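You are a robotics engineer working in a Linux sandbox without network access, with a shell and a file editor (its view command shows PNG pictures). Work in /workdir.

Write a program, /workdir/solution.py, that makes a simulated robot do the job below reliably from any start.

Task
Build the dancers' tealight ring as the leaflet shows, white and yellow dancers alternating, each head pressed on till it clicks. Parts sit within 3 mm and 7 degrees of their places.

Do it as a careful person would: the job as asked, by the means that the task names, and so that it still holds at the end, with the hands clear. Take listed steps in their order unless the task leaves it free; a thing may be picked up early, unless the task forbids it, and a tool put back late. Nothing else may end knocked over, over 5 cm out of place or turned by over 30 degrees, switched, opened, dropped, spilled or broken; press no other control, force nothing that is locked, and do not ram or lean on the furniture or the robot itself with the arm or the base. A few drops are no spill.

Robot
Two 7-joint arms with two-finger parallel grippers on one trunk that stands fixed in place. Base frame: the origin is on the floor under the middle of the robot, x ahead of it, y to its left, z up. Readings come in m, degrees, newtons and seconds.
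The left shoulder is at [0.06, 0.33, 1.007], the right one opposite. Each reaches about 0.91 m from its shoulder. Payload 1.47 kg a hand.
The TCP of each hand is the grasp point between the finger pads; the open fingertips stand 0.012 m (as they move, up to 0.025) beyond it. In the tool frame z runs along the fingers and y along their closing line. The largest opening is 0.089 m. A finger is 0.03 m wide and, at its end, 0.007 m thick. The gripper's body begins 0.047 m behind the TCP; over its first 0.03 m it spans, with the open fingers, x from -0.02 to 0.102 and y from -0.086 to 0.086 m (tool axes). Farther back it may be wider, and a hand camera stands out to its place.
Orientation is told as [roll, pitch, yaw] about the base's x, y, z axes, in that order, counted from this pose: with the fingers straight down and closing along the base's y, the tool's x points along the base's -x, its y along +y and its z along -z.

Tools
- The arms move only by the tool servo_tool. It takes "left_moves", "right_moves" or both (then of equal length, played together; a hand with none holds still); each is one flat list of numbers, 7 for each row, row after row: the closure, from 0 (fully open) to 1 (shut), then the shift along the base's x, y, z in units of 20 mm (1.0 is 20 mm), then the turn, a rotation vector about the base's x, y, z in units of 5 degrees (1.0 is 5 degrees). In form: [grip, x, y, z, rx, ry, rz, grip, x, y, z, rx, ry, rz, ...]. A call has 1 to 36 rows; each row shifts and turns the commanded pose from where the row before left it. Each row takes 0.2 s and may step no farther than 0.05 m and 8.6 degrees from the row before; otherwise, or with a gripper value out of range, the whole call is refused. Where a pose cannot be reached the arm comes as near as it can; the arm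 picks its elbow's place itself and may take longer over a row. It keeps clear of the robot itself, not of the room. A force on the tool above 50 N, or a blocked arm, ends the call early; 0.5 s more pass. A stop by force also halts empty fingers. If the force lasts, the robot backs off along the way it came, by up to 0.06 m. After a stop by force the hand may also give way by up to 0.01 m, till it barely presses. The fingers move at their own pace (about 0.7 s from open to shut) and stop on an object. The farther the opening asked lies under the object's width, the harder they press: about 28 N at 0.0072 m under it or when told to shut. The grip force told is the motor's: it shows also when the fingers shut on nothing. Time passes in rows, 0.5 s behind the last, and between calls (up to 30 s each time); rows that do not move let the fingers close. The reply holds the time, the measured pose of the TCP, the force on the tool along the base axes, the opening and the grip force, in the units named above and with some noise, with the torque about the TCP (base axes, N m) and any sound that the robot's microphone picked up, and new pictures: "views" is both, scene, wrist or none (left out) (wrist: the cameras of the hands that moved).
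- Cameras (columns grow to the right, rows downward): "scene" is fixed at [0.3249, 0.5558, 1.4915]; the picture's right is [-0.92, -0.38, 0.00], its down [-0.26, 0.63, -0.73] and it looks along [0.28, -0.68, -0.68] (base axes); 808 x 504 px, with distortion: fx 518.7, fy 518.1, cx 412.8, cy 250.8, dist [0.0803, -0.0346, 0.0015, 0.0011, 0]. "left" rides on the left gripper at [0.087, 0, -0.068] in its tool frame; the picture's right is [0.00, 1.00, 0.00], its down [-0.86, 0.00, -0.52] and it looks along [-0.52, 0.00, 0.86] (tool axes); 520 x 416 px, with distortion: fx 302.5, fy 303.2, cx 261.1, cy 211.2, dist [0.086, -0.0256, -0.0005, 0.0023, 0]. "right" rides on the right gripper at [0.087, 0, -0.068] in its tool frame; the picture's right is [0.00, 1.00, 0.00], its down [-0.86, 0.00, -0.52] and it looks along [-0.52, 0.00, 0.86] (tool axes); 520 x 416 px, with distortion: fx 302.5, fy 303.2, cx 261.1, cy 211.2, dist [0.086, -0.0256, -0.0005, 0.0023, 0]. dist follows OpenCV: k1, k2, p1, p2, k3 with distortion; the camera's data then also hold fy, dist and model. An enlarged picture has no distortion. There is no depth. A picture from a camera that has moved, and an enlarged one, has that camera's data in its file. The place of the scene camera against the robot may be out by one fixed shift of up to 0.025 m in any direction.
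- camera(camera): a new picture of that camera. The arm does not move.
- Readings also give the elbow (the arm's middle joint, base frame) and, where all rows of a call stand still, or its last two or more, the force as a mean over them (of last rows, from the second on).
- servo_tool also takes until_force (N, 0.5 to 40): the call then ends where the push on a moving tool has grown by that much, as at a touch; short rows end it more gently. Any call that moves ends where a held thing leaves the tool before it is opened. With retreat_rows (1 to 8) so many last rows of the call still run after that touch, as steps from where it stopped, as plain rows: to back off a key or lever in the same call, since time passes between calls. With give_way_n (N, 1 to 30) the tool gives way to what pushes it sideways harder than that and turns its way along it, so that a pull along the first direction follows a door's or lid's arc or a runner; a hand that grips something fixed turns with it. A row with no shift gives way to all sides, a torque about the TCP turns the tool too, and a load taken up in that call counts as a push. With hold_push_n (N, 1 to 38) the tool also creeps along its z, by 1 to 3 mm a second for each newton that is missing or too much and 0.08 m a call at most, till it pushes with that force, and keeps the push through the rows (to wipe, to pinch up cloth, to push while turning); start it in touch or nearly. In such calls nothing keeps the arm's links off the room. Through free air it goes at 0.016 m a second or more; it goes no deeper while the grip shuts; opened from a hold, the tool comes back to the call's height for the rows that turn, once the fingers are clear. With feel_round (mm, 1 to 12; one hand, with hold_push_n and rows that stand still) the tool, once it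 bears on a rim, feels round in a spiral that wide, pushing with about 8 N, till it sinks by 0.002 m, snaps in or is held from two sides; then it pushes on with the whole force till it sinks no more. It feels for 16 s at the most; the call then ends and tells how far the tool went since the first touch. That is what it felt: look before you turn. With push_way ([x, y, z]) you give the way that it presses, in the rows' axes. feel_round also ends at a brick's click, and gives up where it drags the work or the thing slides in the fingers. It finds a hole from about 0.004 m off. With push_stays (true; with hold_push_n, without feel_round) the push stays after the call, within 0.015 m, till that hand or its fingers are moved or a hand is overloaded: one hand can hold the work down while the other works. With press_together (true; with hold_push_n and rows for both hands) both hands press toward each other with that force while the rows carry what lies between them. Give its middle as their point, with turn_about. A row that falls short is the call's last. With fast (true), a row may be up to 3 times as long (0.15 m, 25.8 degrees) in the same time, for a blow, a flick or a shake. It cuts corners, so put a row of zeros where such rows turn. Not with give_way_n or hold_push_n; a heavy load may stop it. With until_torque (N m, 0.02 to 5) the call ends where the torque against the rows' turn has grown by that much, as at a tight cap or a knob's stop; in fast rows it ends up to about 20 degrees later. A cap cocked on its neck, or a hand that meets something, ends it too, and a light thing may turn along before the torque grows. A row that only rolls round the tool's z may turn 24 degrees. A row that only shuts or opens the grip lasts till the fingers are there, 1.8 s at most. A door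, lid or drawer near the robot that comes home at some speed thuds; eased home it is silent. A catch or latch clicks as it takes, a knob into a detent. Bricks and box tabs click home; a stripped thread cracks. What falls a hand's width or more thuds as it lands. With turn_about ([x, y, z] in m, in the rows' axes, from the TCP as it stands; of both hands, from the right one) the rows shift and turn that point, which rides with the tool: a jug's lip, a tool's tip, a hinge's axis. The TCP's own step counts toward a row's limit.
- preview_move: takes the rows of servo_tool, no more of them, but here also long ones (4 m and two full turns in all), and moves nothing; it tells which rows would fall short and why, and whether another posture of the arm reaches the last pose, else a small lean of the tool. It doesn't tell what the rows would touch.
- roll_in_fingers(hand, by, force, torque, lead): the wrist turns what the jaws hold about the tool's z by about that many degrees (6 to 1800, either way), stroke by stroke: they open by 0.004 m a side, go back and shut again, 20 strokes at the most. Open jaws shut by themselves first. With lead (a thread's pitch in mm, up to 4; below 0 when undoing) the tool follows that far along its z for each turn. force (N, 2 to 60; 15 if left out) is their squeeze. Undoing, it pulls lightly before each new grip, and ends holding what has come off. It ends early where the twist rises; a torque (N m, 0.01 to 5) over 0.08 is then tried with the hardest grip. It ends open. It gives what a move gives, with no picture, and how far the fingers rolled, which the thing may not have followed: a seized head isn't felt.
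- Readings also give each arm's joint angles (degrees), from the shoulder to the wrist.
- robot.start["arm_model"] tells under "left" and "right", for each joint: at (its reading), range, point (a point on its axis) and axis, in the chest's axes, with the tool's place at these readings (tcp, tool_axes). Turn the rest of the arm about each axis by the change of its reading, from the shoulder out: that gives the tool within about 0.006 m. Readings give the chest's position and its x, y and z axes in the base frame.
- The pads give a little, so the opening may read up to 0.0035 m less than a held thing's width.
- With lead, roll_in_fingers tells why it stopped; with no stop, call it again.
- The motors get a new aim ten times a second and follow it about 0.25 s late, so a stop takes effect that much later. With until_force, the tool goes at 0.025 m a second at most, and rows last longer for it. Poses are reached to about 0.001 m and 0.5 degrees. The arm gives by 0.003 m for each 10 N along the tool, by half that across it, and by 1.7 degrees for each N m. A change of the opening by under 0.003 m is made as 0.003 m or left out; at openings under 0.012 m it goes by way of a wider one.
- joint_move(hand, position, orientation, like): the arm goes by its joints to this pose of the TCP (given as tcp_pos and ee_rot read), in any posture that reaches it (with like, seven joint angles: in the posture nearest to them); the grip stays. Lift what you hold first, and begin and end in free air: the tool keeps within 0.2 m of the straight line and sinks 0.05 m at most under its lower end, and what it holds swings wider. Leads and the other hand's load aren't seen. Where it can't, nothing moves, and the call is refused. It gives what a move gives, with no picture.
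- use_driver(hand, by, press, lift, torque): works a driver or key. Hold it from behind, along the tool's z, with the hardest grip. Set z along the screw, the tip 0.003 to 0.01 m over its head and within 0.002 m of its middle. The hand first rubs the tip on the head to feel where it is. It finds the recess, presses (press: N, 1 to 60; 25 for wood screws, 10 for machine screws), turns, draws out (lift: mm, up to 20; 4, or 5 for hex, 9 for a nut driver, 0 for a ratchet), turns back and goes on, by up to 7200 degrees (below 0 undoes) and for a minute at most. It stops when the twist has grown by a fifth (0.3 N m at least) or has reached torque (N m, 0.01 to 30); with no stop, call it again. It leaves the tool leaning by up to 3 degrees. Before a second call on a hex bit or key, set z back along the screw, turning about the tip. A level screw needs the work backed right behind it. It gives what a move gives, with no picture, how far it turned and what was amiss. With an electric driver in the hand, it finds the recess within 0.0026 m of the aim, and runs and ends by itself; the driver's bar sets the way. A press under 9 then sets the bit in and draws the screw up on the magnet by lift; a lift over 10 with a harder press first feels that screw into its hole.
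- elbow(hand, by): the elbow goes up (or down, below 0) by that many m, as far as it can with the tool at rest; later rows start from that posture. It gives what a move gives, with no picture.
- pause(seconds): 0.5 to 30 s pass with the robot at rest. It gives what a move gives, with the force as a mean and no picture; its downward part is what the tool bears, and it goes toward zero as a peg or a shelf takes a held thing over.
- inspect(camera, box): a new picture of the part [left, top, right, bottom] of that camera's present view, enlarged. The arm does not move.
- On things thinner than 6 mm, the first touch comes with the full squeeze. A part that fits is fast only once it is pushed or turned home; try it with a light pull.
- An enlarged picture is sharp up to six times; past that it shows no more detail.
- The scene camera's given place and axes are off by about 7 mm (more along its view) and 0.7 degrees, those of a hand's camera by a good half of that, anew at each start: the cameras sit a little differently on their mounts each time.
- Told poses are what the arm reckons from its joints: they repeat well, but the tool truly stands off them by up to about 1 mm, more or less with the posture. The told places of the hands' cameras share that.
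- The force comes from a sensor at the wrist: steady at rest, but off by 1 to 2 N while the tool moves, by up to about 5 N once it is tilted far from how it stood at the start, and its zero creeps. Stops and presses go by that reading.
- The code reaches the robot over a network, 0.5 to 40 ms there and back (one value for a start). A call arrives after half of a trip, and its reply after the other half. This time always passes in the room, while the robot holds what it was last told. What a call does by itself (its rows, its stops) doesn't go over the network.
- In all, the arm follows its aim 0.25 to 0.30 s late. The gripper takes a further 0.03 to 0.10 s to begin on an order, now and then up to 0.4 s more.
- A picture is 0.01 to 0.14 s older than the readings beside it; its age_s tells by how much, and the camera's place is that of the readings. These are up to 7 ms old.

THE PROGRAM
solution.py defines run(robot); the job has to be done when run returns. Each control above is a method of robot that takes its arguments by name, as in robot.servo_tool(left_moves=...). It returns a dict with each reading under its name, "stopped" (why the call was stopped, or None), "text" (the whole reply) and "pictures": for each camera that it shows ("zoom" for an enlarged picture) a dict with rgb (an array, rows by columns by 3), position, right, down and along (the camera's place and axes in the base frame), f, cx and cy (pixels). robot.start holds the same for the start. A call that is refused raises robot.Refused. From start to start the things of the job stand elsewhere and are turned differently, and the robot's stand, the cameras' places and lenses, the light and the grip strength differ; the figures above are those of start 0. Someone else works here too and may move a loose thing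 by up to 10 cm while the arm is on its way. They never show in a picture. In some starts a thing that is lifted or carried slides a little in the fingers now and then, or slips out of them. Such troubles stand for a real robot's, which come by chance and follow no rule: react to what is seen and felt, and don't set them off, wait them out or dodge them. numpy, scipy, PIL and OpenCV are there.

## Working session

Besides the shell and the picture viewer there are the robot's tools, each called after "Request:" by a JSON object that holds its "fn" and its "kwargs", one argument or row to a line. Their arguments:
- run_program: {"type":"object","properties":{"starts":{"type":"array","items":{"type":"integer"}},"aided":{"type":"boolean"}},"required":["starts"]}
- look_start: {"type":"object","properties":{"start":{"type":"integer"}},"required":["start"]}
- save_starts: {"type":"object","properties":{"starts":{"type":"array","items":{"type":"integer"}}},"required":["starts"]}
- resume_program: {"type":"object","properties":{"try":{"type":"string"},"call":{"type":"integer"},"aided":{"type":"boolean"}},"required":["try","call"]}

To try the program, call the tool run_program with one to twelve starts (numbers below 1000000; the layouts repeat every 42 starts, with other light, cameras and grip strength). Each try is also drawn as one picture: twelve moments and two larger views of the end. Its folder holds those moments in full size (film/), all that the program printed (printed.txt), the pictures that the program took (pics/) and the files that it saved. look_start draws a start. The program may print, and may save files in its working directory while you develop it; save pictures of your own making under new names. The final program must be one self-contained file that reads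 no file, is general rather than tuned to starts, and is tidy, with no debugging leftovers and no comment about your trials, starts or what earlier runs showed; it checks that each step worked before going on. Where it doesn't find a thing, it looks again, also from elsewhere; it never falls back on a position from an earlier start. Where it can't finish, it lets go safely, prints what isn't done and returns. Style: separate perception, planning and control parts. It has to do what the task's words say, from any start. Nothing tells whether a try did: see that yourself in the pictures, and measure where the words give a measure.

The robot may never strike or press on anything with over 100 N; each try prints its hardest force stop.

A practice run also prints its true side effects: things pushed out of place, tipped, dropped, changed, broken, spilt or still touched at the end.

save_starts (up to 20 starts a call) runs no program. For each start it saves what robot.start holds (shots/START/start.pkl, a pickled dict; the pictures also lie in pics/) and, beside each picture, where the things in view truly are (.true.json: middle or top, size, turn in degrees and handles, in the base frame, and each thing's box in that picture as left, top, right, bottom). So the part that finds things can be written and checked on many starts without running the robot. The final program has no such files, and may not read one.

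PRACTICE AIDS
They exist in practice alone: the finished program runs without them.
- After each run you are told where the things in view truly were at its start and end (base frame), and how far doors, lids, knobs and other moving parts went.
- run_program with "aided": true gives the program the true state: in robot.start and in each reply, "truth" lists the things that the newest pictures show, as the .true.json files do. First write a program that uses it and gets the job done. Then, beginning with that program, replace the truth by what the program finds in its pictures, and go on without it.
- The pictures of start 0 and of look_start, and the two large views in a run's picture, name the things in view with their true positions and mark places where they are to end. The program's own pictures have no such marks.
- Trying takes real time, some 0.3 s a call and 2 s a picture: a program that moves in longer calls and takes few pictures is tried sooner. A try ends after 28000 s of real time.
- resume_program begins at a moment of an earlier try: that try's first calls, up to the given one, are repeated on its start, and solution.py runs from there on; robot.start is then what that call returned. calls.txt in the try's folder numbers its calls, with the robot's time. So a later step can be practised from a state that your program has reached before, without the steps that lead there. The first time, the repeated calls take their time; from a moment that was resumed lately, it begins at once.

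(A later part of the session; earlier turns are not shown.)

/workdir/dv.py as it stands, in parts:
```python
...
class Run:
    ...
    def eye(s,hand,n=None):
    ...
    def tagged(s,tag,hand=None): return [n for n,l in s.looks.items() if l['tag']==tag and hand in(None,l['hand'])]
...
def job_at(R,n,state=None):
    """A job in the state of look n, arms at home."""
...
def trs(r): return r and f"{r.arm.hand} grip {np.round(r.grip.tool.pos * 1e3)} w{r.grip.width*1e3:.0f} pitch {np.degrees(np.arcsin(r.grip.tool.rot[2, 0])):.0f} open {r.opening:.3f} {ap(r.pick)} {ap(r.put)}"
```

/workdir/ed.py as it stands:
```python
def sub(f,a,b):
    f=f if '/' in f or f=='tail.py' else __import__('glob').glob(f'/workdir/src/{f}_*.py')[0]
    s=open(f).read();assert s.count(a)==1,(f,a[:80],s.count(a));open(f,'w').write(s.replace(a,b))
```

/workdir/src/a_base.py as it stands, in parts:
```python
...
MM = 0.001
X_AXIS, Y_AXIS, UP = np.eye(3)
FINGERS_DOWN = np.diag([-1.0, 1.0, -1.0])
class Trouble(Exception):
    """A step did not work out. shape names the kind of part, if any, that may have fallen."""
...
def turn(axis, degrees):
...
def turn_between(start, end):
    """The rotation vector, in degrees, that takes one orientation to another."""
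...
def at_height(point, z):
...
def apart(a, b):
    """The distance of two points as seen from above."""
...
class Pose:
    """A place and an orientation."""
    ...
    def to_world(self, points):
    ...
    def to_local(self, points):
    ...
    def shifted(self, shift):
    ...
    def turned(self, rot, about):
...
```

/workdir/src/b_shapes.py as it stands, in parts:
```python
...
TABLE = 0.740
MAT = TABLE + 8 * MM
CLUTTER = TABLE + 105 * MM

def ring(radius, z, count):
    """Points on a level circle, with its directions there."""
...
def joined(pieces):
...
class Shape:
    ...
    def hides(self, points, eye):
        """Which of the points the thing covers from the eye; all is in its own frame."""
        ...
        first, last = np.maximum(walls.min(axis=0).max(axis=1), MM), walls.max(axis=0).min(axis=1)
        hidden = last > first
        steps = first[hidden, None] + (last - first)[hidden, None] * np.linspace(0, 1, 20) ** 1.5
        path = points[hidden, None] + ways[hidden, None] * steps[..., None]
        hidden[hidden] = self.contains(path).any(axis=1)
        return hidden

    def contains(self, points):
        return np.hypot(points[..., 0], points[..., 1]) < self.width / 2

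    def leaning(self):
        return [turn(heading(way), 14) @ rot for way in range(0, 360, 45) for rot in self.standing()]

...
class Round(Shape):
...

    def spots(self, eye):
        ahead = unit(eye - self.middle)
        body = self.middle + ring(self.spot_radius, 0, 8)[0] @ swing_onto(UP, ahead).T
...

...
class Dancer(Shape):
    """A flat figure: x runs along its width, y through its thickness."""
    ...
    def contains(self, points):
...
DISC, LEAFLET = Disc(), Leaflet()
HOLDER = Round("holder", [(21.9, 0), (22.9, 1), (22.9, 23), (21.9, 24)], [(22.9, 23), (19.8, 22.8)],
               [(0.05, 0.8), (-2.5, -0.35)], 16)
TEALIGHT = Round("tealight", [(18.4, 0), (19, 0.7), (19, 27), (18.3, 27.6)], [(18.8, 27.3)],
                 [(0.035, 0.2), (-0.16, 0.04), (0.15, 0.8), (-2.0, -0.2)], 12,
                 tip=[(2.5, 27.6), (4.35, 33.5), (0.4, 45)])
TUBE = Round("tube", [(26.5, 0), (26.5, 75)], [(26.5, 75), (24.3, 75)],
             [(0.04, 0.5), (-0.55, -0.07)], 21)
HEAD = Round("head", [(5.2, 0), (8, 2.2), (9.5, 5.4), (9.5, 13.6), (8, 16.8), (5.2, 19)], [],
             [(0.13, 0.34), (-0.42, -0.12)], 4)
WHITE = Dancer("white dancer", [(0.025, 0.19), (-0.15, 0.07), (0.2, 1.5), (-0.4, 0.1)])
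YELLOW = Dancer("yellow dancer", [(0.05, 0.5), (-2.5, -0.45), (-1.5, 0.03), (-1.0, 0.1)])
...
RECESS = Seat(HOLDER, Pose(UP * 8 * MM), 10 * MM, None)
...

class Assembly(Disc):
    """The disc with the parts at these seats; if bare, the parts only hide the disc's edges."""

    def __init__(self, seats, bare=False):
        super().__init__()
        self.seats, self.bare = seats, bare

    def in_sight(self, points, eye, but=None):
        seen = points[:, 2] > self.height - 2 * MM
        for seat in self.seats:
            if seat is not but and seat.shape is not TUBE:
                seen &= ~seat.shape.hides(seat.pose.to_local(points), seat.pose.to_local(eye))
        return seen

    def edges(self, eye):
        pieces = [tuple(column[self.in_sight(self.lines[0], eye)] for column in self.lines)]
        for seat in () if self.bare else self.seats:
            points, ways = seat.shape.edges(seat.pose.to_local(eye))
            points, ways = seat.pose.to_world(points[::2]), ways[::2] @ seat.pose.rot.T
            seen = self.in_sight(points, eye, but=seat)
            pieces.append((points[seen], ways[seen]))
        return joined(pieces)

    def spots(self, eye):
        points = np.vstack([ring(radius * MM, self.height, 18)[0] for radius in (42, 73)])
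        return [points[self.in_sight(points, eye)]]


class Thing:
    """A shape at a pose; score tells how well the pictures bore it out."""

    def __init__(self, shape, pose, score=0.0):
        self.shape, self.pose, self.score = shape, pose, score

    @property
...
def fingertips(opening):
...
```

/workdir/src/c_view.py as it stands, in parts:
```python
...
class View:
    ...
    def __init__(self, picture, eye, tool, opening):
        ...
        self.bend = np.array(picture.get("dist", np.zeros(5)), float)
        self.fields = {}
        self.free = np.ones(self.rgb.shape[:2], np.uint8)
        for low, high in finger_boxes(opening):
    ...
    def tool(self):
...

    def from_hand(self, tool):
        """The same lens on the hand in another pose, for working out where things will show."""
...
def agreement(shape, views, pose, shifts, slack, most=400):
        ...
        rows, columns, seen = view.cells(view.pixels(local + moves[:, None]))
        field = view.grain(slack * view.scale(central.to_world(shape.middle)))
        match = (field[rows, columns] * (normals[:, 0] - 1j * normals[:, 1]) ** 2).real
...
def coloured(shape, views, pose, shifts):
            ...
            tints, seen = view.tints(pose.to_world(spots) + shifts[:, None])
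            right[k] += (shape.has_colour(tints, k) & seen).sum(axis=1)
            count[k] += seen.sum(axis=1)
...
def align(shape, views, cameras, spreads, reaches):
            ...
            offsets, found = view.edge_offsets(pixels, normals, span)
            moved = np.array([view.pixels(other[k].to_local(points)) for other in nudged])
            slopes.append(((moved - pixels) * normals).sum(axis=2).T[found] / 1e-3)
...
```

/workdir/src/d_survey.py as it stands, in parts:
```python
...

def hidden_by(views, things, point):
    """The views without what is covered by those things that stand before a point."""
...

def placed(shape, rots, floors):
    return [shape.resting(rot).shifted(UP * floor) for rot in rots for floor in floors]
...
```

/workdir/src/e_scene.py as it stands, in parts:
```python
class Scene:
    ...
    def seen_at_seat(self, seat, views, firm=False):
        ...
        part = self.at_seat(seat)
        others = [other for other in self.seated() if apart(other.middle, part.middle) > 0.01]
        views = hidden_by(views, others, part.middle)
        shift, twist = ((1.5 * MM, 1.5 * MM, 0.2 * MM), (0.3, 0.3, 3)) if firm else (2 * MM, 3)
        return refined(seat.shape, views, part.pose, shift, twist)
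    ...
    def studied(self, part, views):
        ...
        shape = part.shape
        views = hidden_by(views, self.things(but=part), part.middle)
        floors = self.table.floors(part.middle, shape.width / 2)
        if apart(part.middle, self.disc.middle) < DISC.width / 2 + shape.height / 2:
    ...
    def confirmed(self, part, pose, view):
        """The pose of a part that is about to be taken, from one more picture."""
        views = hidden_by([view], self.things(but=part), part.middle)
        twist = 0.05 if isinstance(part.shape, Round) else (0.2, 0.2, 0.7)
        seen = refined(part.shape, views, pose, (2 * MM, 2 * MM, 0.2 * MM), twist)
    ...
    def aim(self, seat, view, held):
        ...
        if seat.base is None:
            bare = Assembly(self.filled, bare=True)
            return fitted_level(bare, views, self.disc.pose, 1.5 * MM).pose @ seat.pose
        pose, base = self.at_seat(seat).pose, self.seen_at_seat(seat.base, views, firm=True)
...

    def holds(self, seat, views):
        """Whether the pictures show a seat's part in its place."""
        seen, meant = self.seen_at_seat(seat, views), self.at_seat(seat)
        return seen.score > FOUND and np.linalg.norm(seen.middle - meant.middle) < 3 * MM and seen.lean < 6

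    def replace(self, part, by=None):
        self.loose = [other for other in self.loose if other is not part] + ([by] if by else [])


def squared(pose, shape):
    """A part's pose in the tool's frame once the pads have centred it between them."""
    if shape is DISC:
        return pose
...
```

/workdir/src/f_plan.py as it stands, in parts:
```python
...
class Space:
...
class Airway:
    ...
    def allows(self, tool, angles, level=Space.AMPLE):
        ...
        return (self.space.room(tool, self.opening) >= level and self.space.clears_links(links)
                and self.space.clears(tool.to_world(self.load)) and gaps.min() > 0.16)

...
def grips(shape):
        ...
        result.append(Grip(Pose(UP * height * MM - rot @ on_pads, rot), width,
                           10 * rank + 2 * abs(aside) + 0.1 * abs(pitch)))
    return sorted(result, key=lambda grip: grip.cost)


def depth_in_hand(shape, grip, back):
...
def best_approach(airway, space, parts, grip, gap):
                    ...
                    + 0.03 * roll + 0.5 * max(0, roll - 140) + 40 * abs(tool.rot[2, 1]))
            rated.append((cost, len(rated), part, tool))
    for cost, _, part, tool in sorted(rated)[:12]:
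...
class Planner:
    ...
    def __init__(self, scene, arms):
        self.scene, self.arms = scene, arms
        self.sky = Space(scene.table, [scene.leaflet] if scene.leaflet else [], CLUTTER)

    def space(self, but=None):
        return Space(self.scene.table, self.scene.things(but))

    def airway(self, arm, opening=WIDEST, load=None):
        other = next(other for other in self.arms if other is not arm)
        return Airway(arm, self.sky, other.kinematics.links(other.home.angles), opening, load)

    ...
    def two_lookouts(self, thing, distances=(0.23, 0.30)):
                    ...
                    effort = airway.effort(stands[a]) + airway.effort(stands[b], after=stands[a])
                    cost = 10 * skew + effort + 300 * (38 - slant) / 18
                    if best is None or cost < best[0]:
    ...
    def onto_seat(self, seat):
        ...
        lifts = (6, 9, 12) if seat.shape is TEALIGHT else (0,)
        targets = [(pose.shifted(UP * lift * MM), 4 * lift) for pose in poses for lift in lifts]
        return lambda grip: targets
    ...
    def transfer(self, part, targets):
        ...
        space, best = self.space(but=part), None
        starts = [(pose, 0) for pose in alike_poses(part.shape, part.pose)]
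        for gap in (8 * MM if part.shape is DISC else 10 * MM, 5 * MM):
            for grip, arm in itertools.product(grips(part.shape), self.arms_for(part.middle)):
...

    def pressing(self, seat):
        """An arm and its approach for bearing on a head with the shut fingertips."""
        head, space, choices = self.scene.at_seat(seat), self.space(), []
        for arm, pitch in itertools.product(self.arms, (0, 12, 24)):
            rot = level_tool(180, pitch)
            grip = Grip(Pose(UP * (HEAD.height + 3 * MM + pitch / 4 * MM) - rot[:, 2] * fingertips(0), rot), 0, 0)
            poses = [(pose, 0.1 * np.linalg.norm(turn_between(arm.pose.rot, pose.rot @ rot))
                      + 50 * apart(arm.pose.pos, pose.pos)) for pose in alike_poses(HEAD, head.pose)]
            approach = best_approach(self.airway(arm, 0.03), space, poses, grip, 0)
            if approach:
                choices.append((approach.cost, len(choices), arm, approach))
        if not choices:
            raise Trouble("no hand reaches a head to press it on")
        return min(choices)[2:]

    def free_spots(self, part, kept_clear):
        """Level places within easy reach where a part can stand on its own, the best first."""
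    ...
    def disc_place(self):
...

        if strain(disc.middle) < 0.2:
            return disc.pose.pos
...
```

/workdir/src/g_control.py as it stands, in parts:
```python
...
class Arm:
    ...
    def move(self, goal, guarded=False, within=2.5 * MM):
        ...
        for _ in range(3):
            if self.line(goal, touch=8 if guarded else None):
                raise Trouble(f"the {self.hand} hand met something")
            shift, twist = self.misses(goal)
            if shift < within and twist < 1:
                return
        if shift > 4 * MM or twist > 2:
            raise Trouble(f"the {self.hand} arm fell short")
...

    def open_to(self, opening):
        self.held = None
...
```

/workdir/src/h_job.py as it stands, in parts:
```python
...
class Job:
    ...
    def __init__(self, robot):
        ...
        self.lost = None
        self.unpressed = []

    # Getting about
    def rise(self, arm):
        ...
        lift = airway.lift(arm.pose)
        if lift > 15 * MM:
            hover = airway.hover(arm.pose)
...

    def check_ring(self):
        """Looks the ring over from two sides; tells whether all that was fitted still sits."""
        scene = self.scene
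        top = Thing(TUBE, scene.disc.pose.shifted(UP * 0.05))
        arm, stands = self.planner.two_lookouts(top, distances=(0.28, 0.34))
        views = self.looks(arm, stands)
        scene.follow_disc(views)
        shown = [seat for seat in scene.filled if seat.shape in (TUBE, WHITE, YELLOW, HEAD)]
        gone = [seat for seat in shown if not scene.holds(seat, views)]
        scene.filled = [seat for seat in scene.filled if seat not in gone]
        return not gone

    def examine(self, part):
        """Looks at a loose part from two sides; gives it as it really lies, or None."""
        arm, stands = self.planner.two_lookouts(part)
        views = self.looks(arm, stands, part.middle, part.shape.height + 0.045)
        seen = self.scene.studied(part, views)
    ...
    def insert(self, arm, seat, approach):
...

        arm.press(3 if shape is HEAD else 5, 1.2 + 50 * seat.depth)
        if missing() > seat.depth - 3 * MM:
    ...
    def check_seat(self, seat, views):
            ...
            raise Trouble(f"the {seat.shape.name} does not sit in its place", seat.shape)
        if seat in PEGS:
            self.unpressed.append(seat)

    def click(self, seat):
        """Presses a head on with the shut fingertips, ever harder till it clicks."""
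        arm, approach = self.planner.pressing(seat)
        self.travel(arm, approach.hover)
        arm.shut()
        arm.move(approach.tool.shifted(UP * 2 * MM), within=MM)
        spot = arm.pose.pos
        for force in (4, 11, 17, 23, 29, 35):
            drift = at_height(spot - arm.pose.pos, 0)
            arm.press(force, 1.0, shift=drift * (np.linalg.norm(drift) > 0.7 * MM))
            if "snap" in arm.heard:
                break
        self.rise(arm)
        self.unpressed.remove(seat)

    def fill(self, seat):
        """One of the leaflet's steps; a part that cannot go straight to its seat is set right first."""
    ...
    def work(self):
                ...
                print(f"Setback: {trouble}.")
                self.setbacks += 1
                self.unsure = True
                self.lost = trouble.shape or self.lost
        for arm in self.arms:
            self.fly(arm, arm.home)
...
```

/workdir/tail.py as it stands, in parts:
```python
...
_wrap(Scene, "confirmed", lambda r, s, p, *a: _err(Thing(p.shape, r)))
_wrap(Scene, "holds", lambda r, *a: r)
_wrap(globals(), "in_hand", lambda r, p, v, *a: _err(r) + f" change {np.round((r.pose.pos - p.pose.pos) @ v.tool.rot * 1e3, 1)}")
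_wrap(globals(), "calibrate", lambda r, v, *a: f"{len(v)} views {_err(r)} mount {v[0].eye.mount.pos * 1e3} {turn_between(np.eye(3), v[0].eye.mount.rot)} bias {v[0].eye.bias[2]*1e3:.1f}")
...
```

View /workdir/pics/a.png

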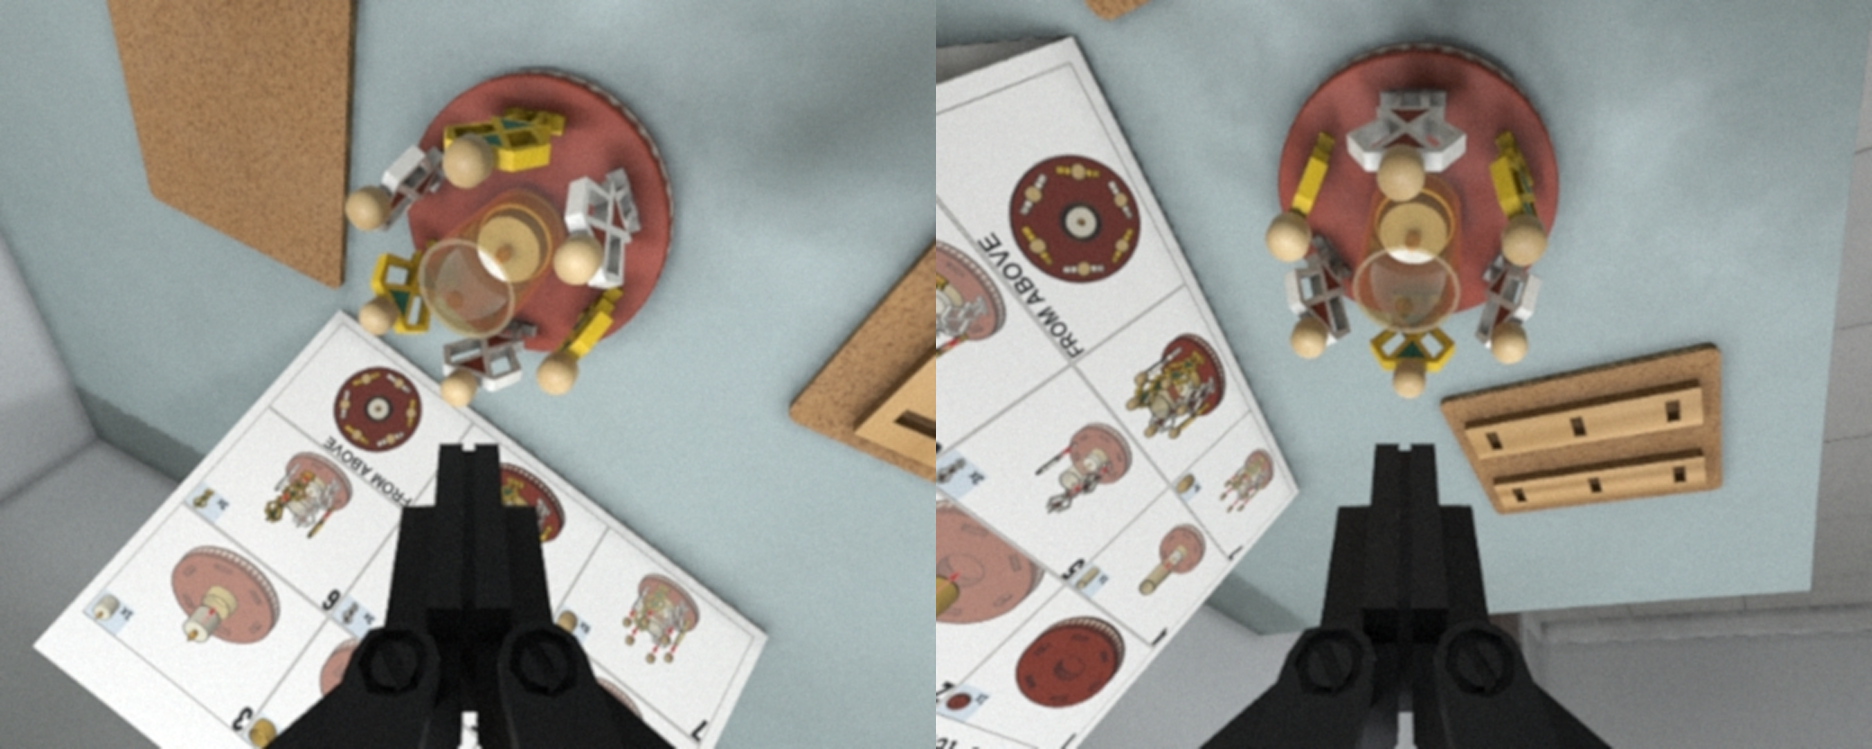

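```bash
cd /workdir && cat > p1.py <<'E'
from ed import sub
def cut(f,a,b,new):
    import glob
    f=glob.glob(f'/workdir/src/{f}_*.py')[0];s=open(f).read();i=s.index(a);j=s.index(b,i) if b else len(s);open(f,'w').write(s[:i]+new+s[j:])
sub('b','CLUTTER = TABLE + 105 * MM','CLUTTER = TABLE + 107 * MM')
cut('b','class Assembly(Disc):','class Thing:','''class Assembly(Disc):
    """The disc together with the parts at these seats."""

    def __init__(self, seats):
        super().__init__()
        self.parts = [Thing(seat.shape, seat.pose) for seat in seats]

    def in_sight(self, points, eye, but=None):
        others = [part for part in self.parts if part is not but and part.shape is not TUBE]
        return (points[:, 2] > self.height - 2 * MM) & ~hidden(points, eye, others)

    def edges(self, eye):
        pieces = [tuple(column[self.in_sight(self.lines[0], eye)] for column in self.lines)]
        for part in self.parts:
            points, ways = part.shape.edges(part.pose.to_local(eye))
            points, ways = part.pose.to_world(points[::2]), ways[::2] @ part.pose.rot.T
            seen = self.in_sight(points, eye, but=part)
            pieces.append((points[seen], ways[seen]))
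        return joined(pieces)

    def spots(self, eye):
        points = np.vstack([ring(radius * MM, self.height, 18)[0] for radius in (42, 73)])
        return [points[self.in_sight(points, eye)]]


def hidden(points, eye, things):
    """Which of the points any of the things covers from the eye."""
    covered = np.zeros(len(points), bool)
    for thing in things:
        covered |= thing.shape.hides(thing.pose.to_local(points), thing.pose.to_local(eye))
    return covered


''')
sub('b','''    def spots(self, eye):
        centre = self.corners.mean(axis=0)''','''    def contains(self, points):
        return points[..., 2] < self.height * (1 - np.abs(points[..., 0] / self.corners[2, 0] - 1))

    def spots(self, eye):
        centre = self.corners.mean(axis=0)''')
sub('b','''        hidden = last > first
        steps = first[hidden, None] + (last - first)[hidden, None] * np.linspace(0, 1, 20) ** 1.5
        path = points[hidden, None] + ways[hidden, None] * steps[..., None]
        hidden[hidden] = self.contains(path).any(axis=1)
        return hidden
''','''        met = last > first
        steps = first[met, None] + (last - first)[met, None] * np.linspace(0, 1, 20) ** 1.5
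        met[met] = self.contains(points[met, None] + ways[met, None] * steps[..., None]).any(axis=1)
        return met
''')
sub('c','''        self.fields = {}
''','''        self.fields, self.others = {}, []
''')
sub('c','''    def from_hand(self, tool):''','''    def among(self, things):
        """The view for fitting something that these things may partly hide."""
        view = copy.copy(self)
        view.others = things
        return view

    def unhidden(self, local):
        return ~hidden(self.pose.to_world(local), self.pose.pos, self.others)

    def from_hand(self, tool):''')
sub('c','''        field = view.grain(''','''        seen &= view.unhidden(local)
        field = view.grain(''')
sub('c','''            right[k] += (shape.has''','''            seen &= ~hidden(central.to_world(spots), view.pose.pos, view.others)
            right[k] += (shape.has''')
sub('c','''            moved = np.array([view.pixels''','''            found &= view.unhidden(now[k].to_local(points))
            moved = np.array([view.pixels''')
cut('d','def hidden_by(','def placed(','')
sub('e','''        others = [other for other in self.seated() if apart(other.middle, part.middle) > 0.01]
        views = hidden_by(views, others, part.middle)
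''','''        others = [self.disc] + [self.at_seat(other) for other in self.filled
                                if other not in (seat, seat.base) or seat.shape is TEALIGHT and other is RECESS]
        views = [view.among(others) for view in views]
''')
sub('e','''        views = hidden_by(views, self.things(but=part), part.middle)
''','''        views = [view.among(self.things(but=part)) for view in views]
''')
sub('e','''        views = hidden_by([view], self.things(but=part), part.middle)
''','''        views = [view.among(self.things(but=part))]
''')
sub('e','''            bare = Assembly(self.filled, bare=True)
            return fitted_level(bare, views, self.disc.pose, 1.5 * MM).pose @ seat.pose''','''            views = [views[0].among([part for part in self.seated() if part.shape is not TUBE])]
            return fitted_level(DISC, views, self.disc.pose, 1.5 * MM).pose @ seat.pose''')
cut('e','    def holds(','    def replace(','''    def holds(self, seat, views):
        """Whether the pictures show a seat's part in its place, and in no other pose much better."""
        firm, free = (self.seen_at_seat(seat, views, firm) for firm in (True, False))
        return (firm.score > max(0.8 * FOUND, free.score - 0.2)
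                and apart(firm.middle, self.at_seat(seat).middle) < 2.5 * MM)

    def stands_proud(self, seat, views):
        """Whether two views show a head higher on its dancer than it is once it has clicked."""
        head, dancer = (self.seen_at_seat(one, views) for one in (seat, seat.base))
        return head.pose.pos[2] - dancer.pose.pos[2] > Dancer.SHOULDERS + 0.4 * MM

''')
# planning
sub('f','''        return Airway(arm, self.sky, other.kinematics.links(other.home.angles), opening, load)''','''        resting = np.vstack([other.kinematics.links(other.home.angles),
                             other.home.pose.to_world([np.zeros(3), CAMERA.pos])])
        return Airway(arm, self.sky, resting, opening, load)''')
sub('f','gaps.min() > 0.16','gaps.min() > 0.19')
sub('f','''                           10 * rank + 2 * abs(aside) + 0.1 * abs(pitch)))
''','''                           10 * rank + 2 * abs(aside) + 0.1 * abs(pitch)))
    if shape in (HEAD, HOLDER, TUBE):
        result += [grip._replace(tool=grip.tool.turned(turn(X_AXIS, 180), shape.middle)) for grip in result]
''')
cut('f','    def pressing(','    def free_spots(','''    def pressing(self, seat):
        """An arm and its approach for bearing straight down on a head with the shut fingertips."""
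        head, space, choices = self.scene.at_seat(seat), self.space(), []
        grip = Grip(Pose(UP * (HEAD.height + 4 * MM + fingertips(0)), FINGERS_DOWN), 0, 0)
        for arm in self.arms:
            poses = [(pose, 0.1 * np.linalg.norm(turn_between(arm.pose.rot, pose.rot @ FINGERS_DOWN))
                      + 30 * apart(arm.pose.pos, pose.pos) + self.whim())
                     for pose in alike_poses(HEAD, head.pose)]
            approach = best_approach(self.airway(arm, 0.03), space, poses, grip, 0)
            if approach:
                choices.append((approach.cost, len(choices), arm, approach))
        if not choices:
            raise Trouble("no hand reaches a head to press it on")
        return min(choices)[2:]

''')
sub('f','''        self.sky = Space(scene.table, [scene.leaflet] if scene.leaflet else [], CLUTTER)
''','''        self.sky = Space(scene.table, [scene.leaflet] if scene.leaflet else [], CLUTTER)
        self.dice, self.failures = np.random.default_rng(0), 0

    def whim(self):
        """A chance cost that grows with the failures in a row, so that other ways get tried."""
        return 25 * max(0, self.failures - 1) * self.dice.random()
''')
sub('f','''cost = 10 * skew + effort + 300 * (38 - slant) / 18''','''cost = 10 * skew + effort + 300 * (38 - slant) / 18 + 4 * self.whim()''')
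sub('f','''        starts = [(pose, 0) for pose in alike_poses(part.shape, part.pose)]
''','''        starts = [(pose, self.whim()) for pose in alike_poses(part.shape, part.pose)]
''')
sub('f','''        targets = [(pose.shifted(UP * lift * MM), 4 * lift) for pose in poses for lift in lifts]''','''        targets = [(pose.shifted(UP * lift * MM), 4 * lift + self.whim())
                   for pose in poses for lift in lifts]''')
sub('f','''            rated.append((cost, len(rated), part, tool))''','''            cost += 20 * max(0, -tool.pos[1] * np.sign(kinematics.shoulder[1]))
            rated.append((cost, len(rated), part, tool))''')
sub('f','''        if strain(disc.middle) < 0.2:''','''        if strain(disc.middle) < 0.1:''')
# control
sub('g','''            if self.line(goal, touch=8 if guarded else None):
                raise Trouble(f"the {self.hand} hand met something")
            shift, twist = self.misses(goal)
            if shift < within and twist < 1:
                return
''','''            touched = self.line(goal, touch=8 if guarded else None)
            shift, twist = self.misses(goal)
            if shift < (3 * MM if touched else within) and twist < 1:
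                return
            if touched:
                raise Trouble(f"the {self.hand} hand met something")
''')
sub('g','''    def open_to(self, opening):''','''    def press_till_click(self):
        """Bears down ever harder and then eases off; tells whether a click was heard.

        The arm gives sideways under the push, which is made up for on the way.
        """
        spot, offset, clicked = self.pose.pos, np.zeros(3), False
        for force in (4, 10, 15, 19, 23, 27):
            drift = at_height(spot - self.pose.pos, 0)
            self.press(force, 1.0, shift=drift)
            offset, clicked = offset + drift, "snap" in self.heard
            if clicked:
                break
        self.press(1, 1.2, shift=-offset)
        self.line(self.pose.shifted(UP * 0.015), pace=5 * MM)
        return clicked

    def open_to(self, opening):''')
# job
sub('h','if lift > 15 * MM:','if lift > 6 * MM:')
cut('h','    def check_ring(','    def examine(','''    def check_ring(self):
        """Looks the ring over from two sides; tells whether all that was fitted still sits."""
        scene = self.scene
        above = Thing(TUBE, scene.disc.pose.shifted(UP * 0.06))
        arm, stands = self.planner.two_lookouts(above, distances=(0.26, 0.32))
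        views = self.looks(arm, stands, scene.disc.middle + UP * 0.04, 0.22)
        scene.follow_disc(views)
        shown = [seat for seat in scene.filled if seat.shape in (TUBE, WHITE, YELLOW, HEAD)]
        gone = [seat for seat in shown if not scene.holds(seat, views)]
        scene.filled = [seat for seat in scene.filled if seat not in gone]
        self.unpressed = [seat for seat in self.unpressed if seat not in gone]
        for seat in shown:
            seat in PEGS and scene.stands_proud(seat, views)
        return not gone

''')
cut('h','    def click(','    def fill(','''    def click(self, seat):
        """Presses a head on with the shut fingertips."""
        arm, approach = self.planner.pressing(seat)
        self.travel(arm, approach.hover)
        arm.shut()
        before = self.scene.at_seat(seat).middle
        self.scene.follow_disc([arm.look()])
        arm.move(approach.tool.shifted(self.scene.at_seat(seat).middle - before), guarded=True, within=MM)
        clicked = arm.press_till_click()
        self.tries[seat.pose] += 1
        if clicked or self.tries[seat.pose] == 3:
            self.unpressed.remove(seat)

''')
sub('h','''        self.unpressed = []
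''','''        self.unpressed, self.tries = [], collections.Counter()
''')
sub('h','''                self.setbacks += 1
''','''                self.setbacks += 1
                if self.planner:
                    self.planner.failures += 1
''')
sub('h','''        if seat in PEGS:
''','''        self.planner.failures = 0
        if seat in PEGS:
''')
sub('h','1.2 + 50 * seat.depth)','(2.0 if shape is HEAD else 1.2) + 50 * seat.depth)')
sub('tail.py','''_wrap(Scene, "holds", lambda r, *a: r)''','''_wrap(Scene, "holds", lambda r, *a: r)
_wrap(Scene, "stands_proud", lambda r, *a: r)''')
E
python p1.py; cat > t1.py <<'E'
from dv import *
for name in ('015_start3','015_start1','015_start0'):
  R=Run(name);ns=R.tagged('check_ring')[-2:] if name[-1]=='3' else R.tagged('check_ring')[:2];sc=R.scene(ns[0]);vs=[R.view(n) for n in ns]
  sc.follow_disc(vs);print(name,sc.disc.score)
  for s in sc.filled[2:]:
    a,b=[sc.seen_at_seat(s,vs,f) for f in (True,False)]
    print(' ',s.shape.name[:2],round(a.score,2),round(b.score,2),round((b.pose.pos[2]-sc.at_seat(s).pose.pos[2])*1e3,1),sc.holds(s,vs),end=';')
  print()
R=Run('015_start8');job=job_at(R,531);P=job.planner
part=max([t for t in job.scene.loose if t.shape is HEAD],key=lambda t:t.score);part.pose=part.pose.turned(turn(X_AXIS,177),part.middle)
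for T in P.onto_free_spots(part,[job.scene.disc.middle]):
    t=time.time();print(trs(P.transfer(part,T)),time.time()-t)
E
python t1.py
```

```text
015_start3 0.5703145717481677
  tu 0.76 0.76 0.5 True;  wh 0.45 0.47 0.8 True;  wh 0.54 0.55 0.5 True;  wh 0.53 0.54 0.6 True;  ye 0.47 0.46 0.7 True;  ye 0.45 0.45 0.7 True;  ye 0.61 0.6 0.6 True;  he 0.54 0.56 2.4 True;  he 0.63 0.64 0.7 True;  he 0.62 0.64 0.4 True;  he 0.6 0.62 0.8 True;  he 0.69 0.69 0.5 True;  he 0.56 0.59 0.5 True;
015_start1 0.5079925043396467
  tu 0.82 0.81 0.6 True;  wh 0.59 0.6 0.7 True;  wh 0.2 0.12 0.8 False;  wh 0.54 0.54 0.5 True;  ye 0.57 0.57 0.2 True;  ye 0.06 0.08 -0.4 False;  ye 0.65 0.66 0.5 True;  he 0.71 0.71 0.7 True;  he 0.09 0.1 1.6 False;  he 0.69 0.7 0.4 True;  he 0.67 0.67 0.4 True;  he -0.14 -0.08 -4.3 False;  he 0.72 0.73 0.4 True;
015_start0 0.5331306551413331
  tu 0.77 0.77 0.5 True;  wh 0.5 0.51 0.5 True;  wh 0.58 0.59 0.4 True;  wh 0.45 0.45 0.3 True;  ye 0.49 0.49 0.4 True;  ye 0.05 0.07 0.1 False;  ye 0.65 0.63 0.4 True;  he 0.68 0.66 0.5 True;  he 0.56 0.55 0.3 True;  he 0.66 0.67 0.3 True;  he 0.65 0.66 0.3 True;  he 0.03 0.01 -2.5 False;  he 0.71 0.71 0.5 True;
None 8.870248794555664
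right grip [-11.  -0.  -9.] w19 pitch 45 open 0.039 [[ 0.484 -0.259  0.769] tilt 42 cam -94 c28 lean 177 z 0.7593] [[ 0.475 -0.262  0.768] tilt 45 cam 60 c66 lean 90 z 0.7571] 4.990651607513428
```

```bash
cd /workdir && ls && wc -l src/*.py tail.py
```

```text
build.sh
dbuild.sh
dev.py
dv.py
ed.py
exp1.py
exp2.py
exp3.py
exp4.py
geo.py
kin.py
lg.sh
lib0.py
lib1.py
lint.py
mont.py
p1.py
pics
proto.py
runs
short.sh
shots
solution.py
src
start0
t1.py
t2.py
t3.py
t4.py
t5.py
t6.py
t7.py
t8.py
t_cal.py
tail.py
tr.sh
   112 src/a_base.py
   366 src/b_shapes.py
   302 src/c_view.py
   167 src/d_survey.py
   150 src/e_scene.py
   468 src/f_plan.py
   135 src/g_control.py
   367 src/h_job.py
   192 tail.py
  2259 total
```

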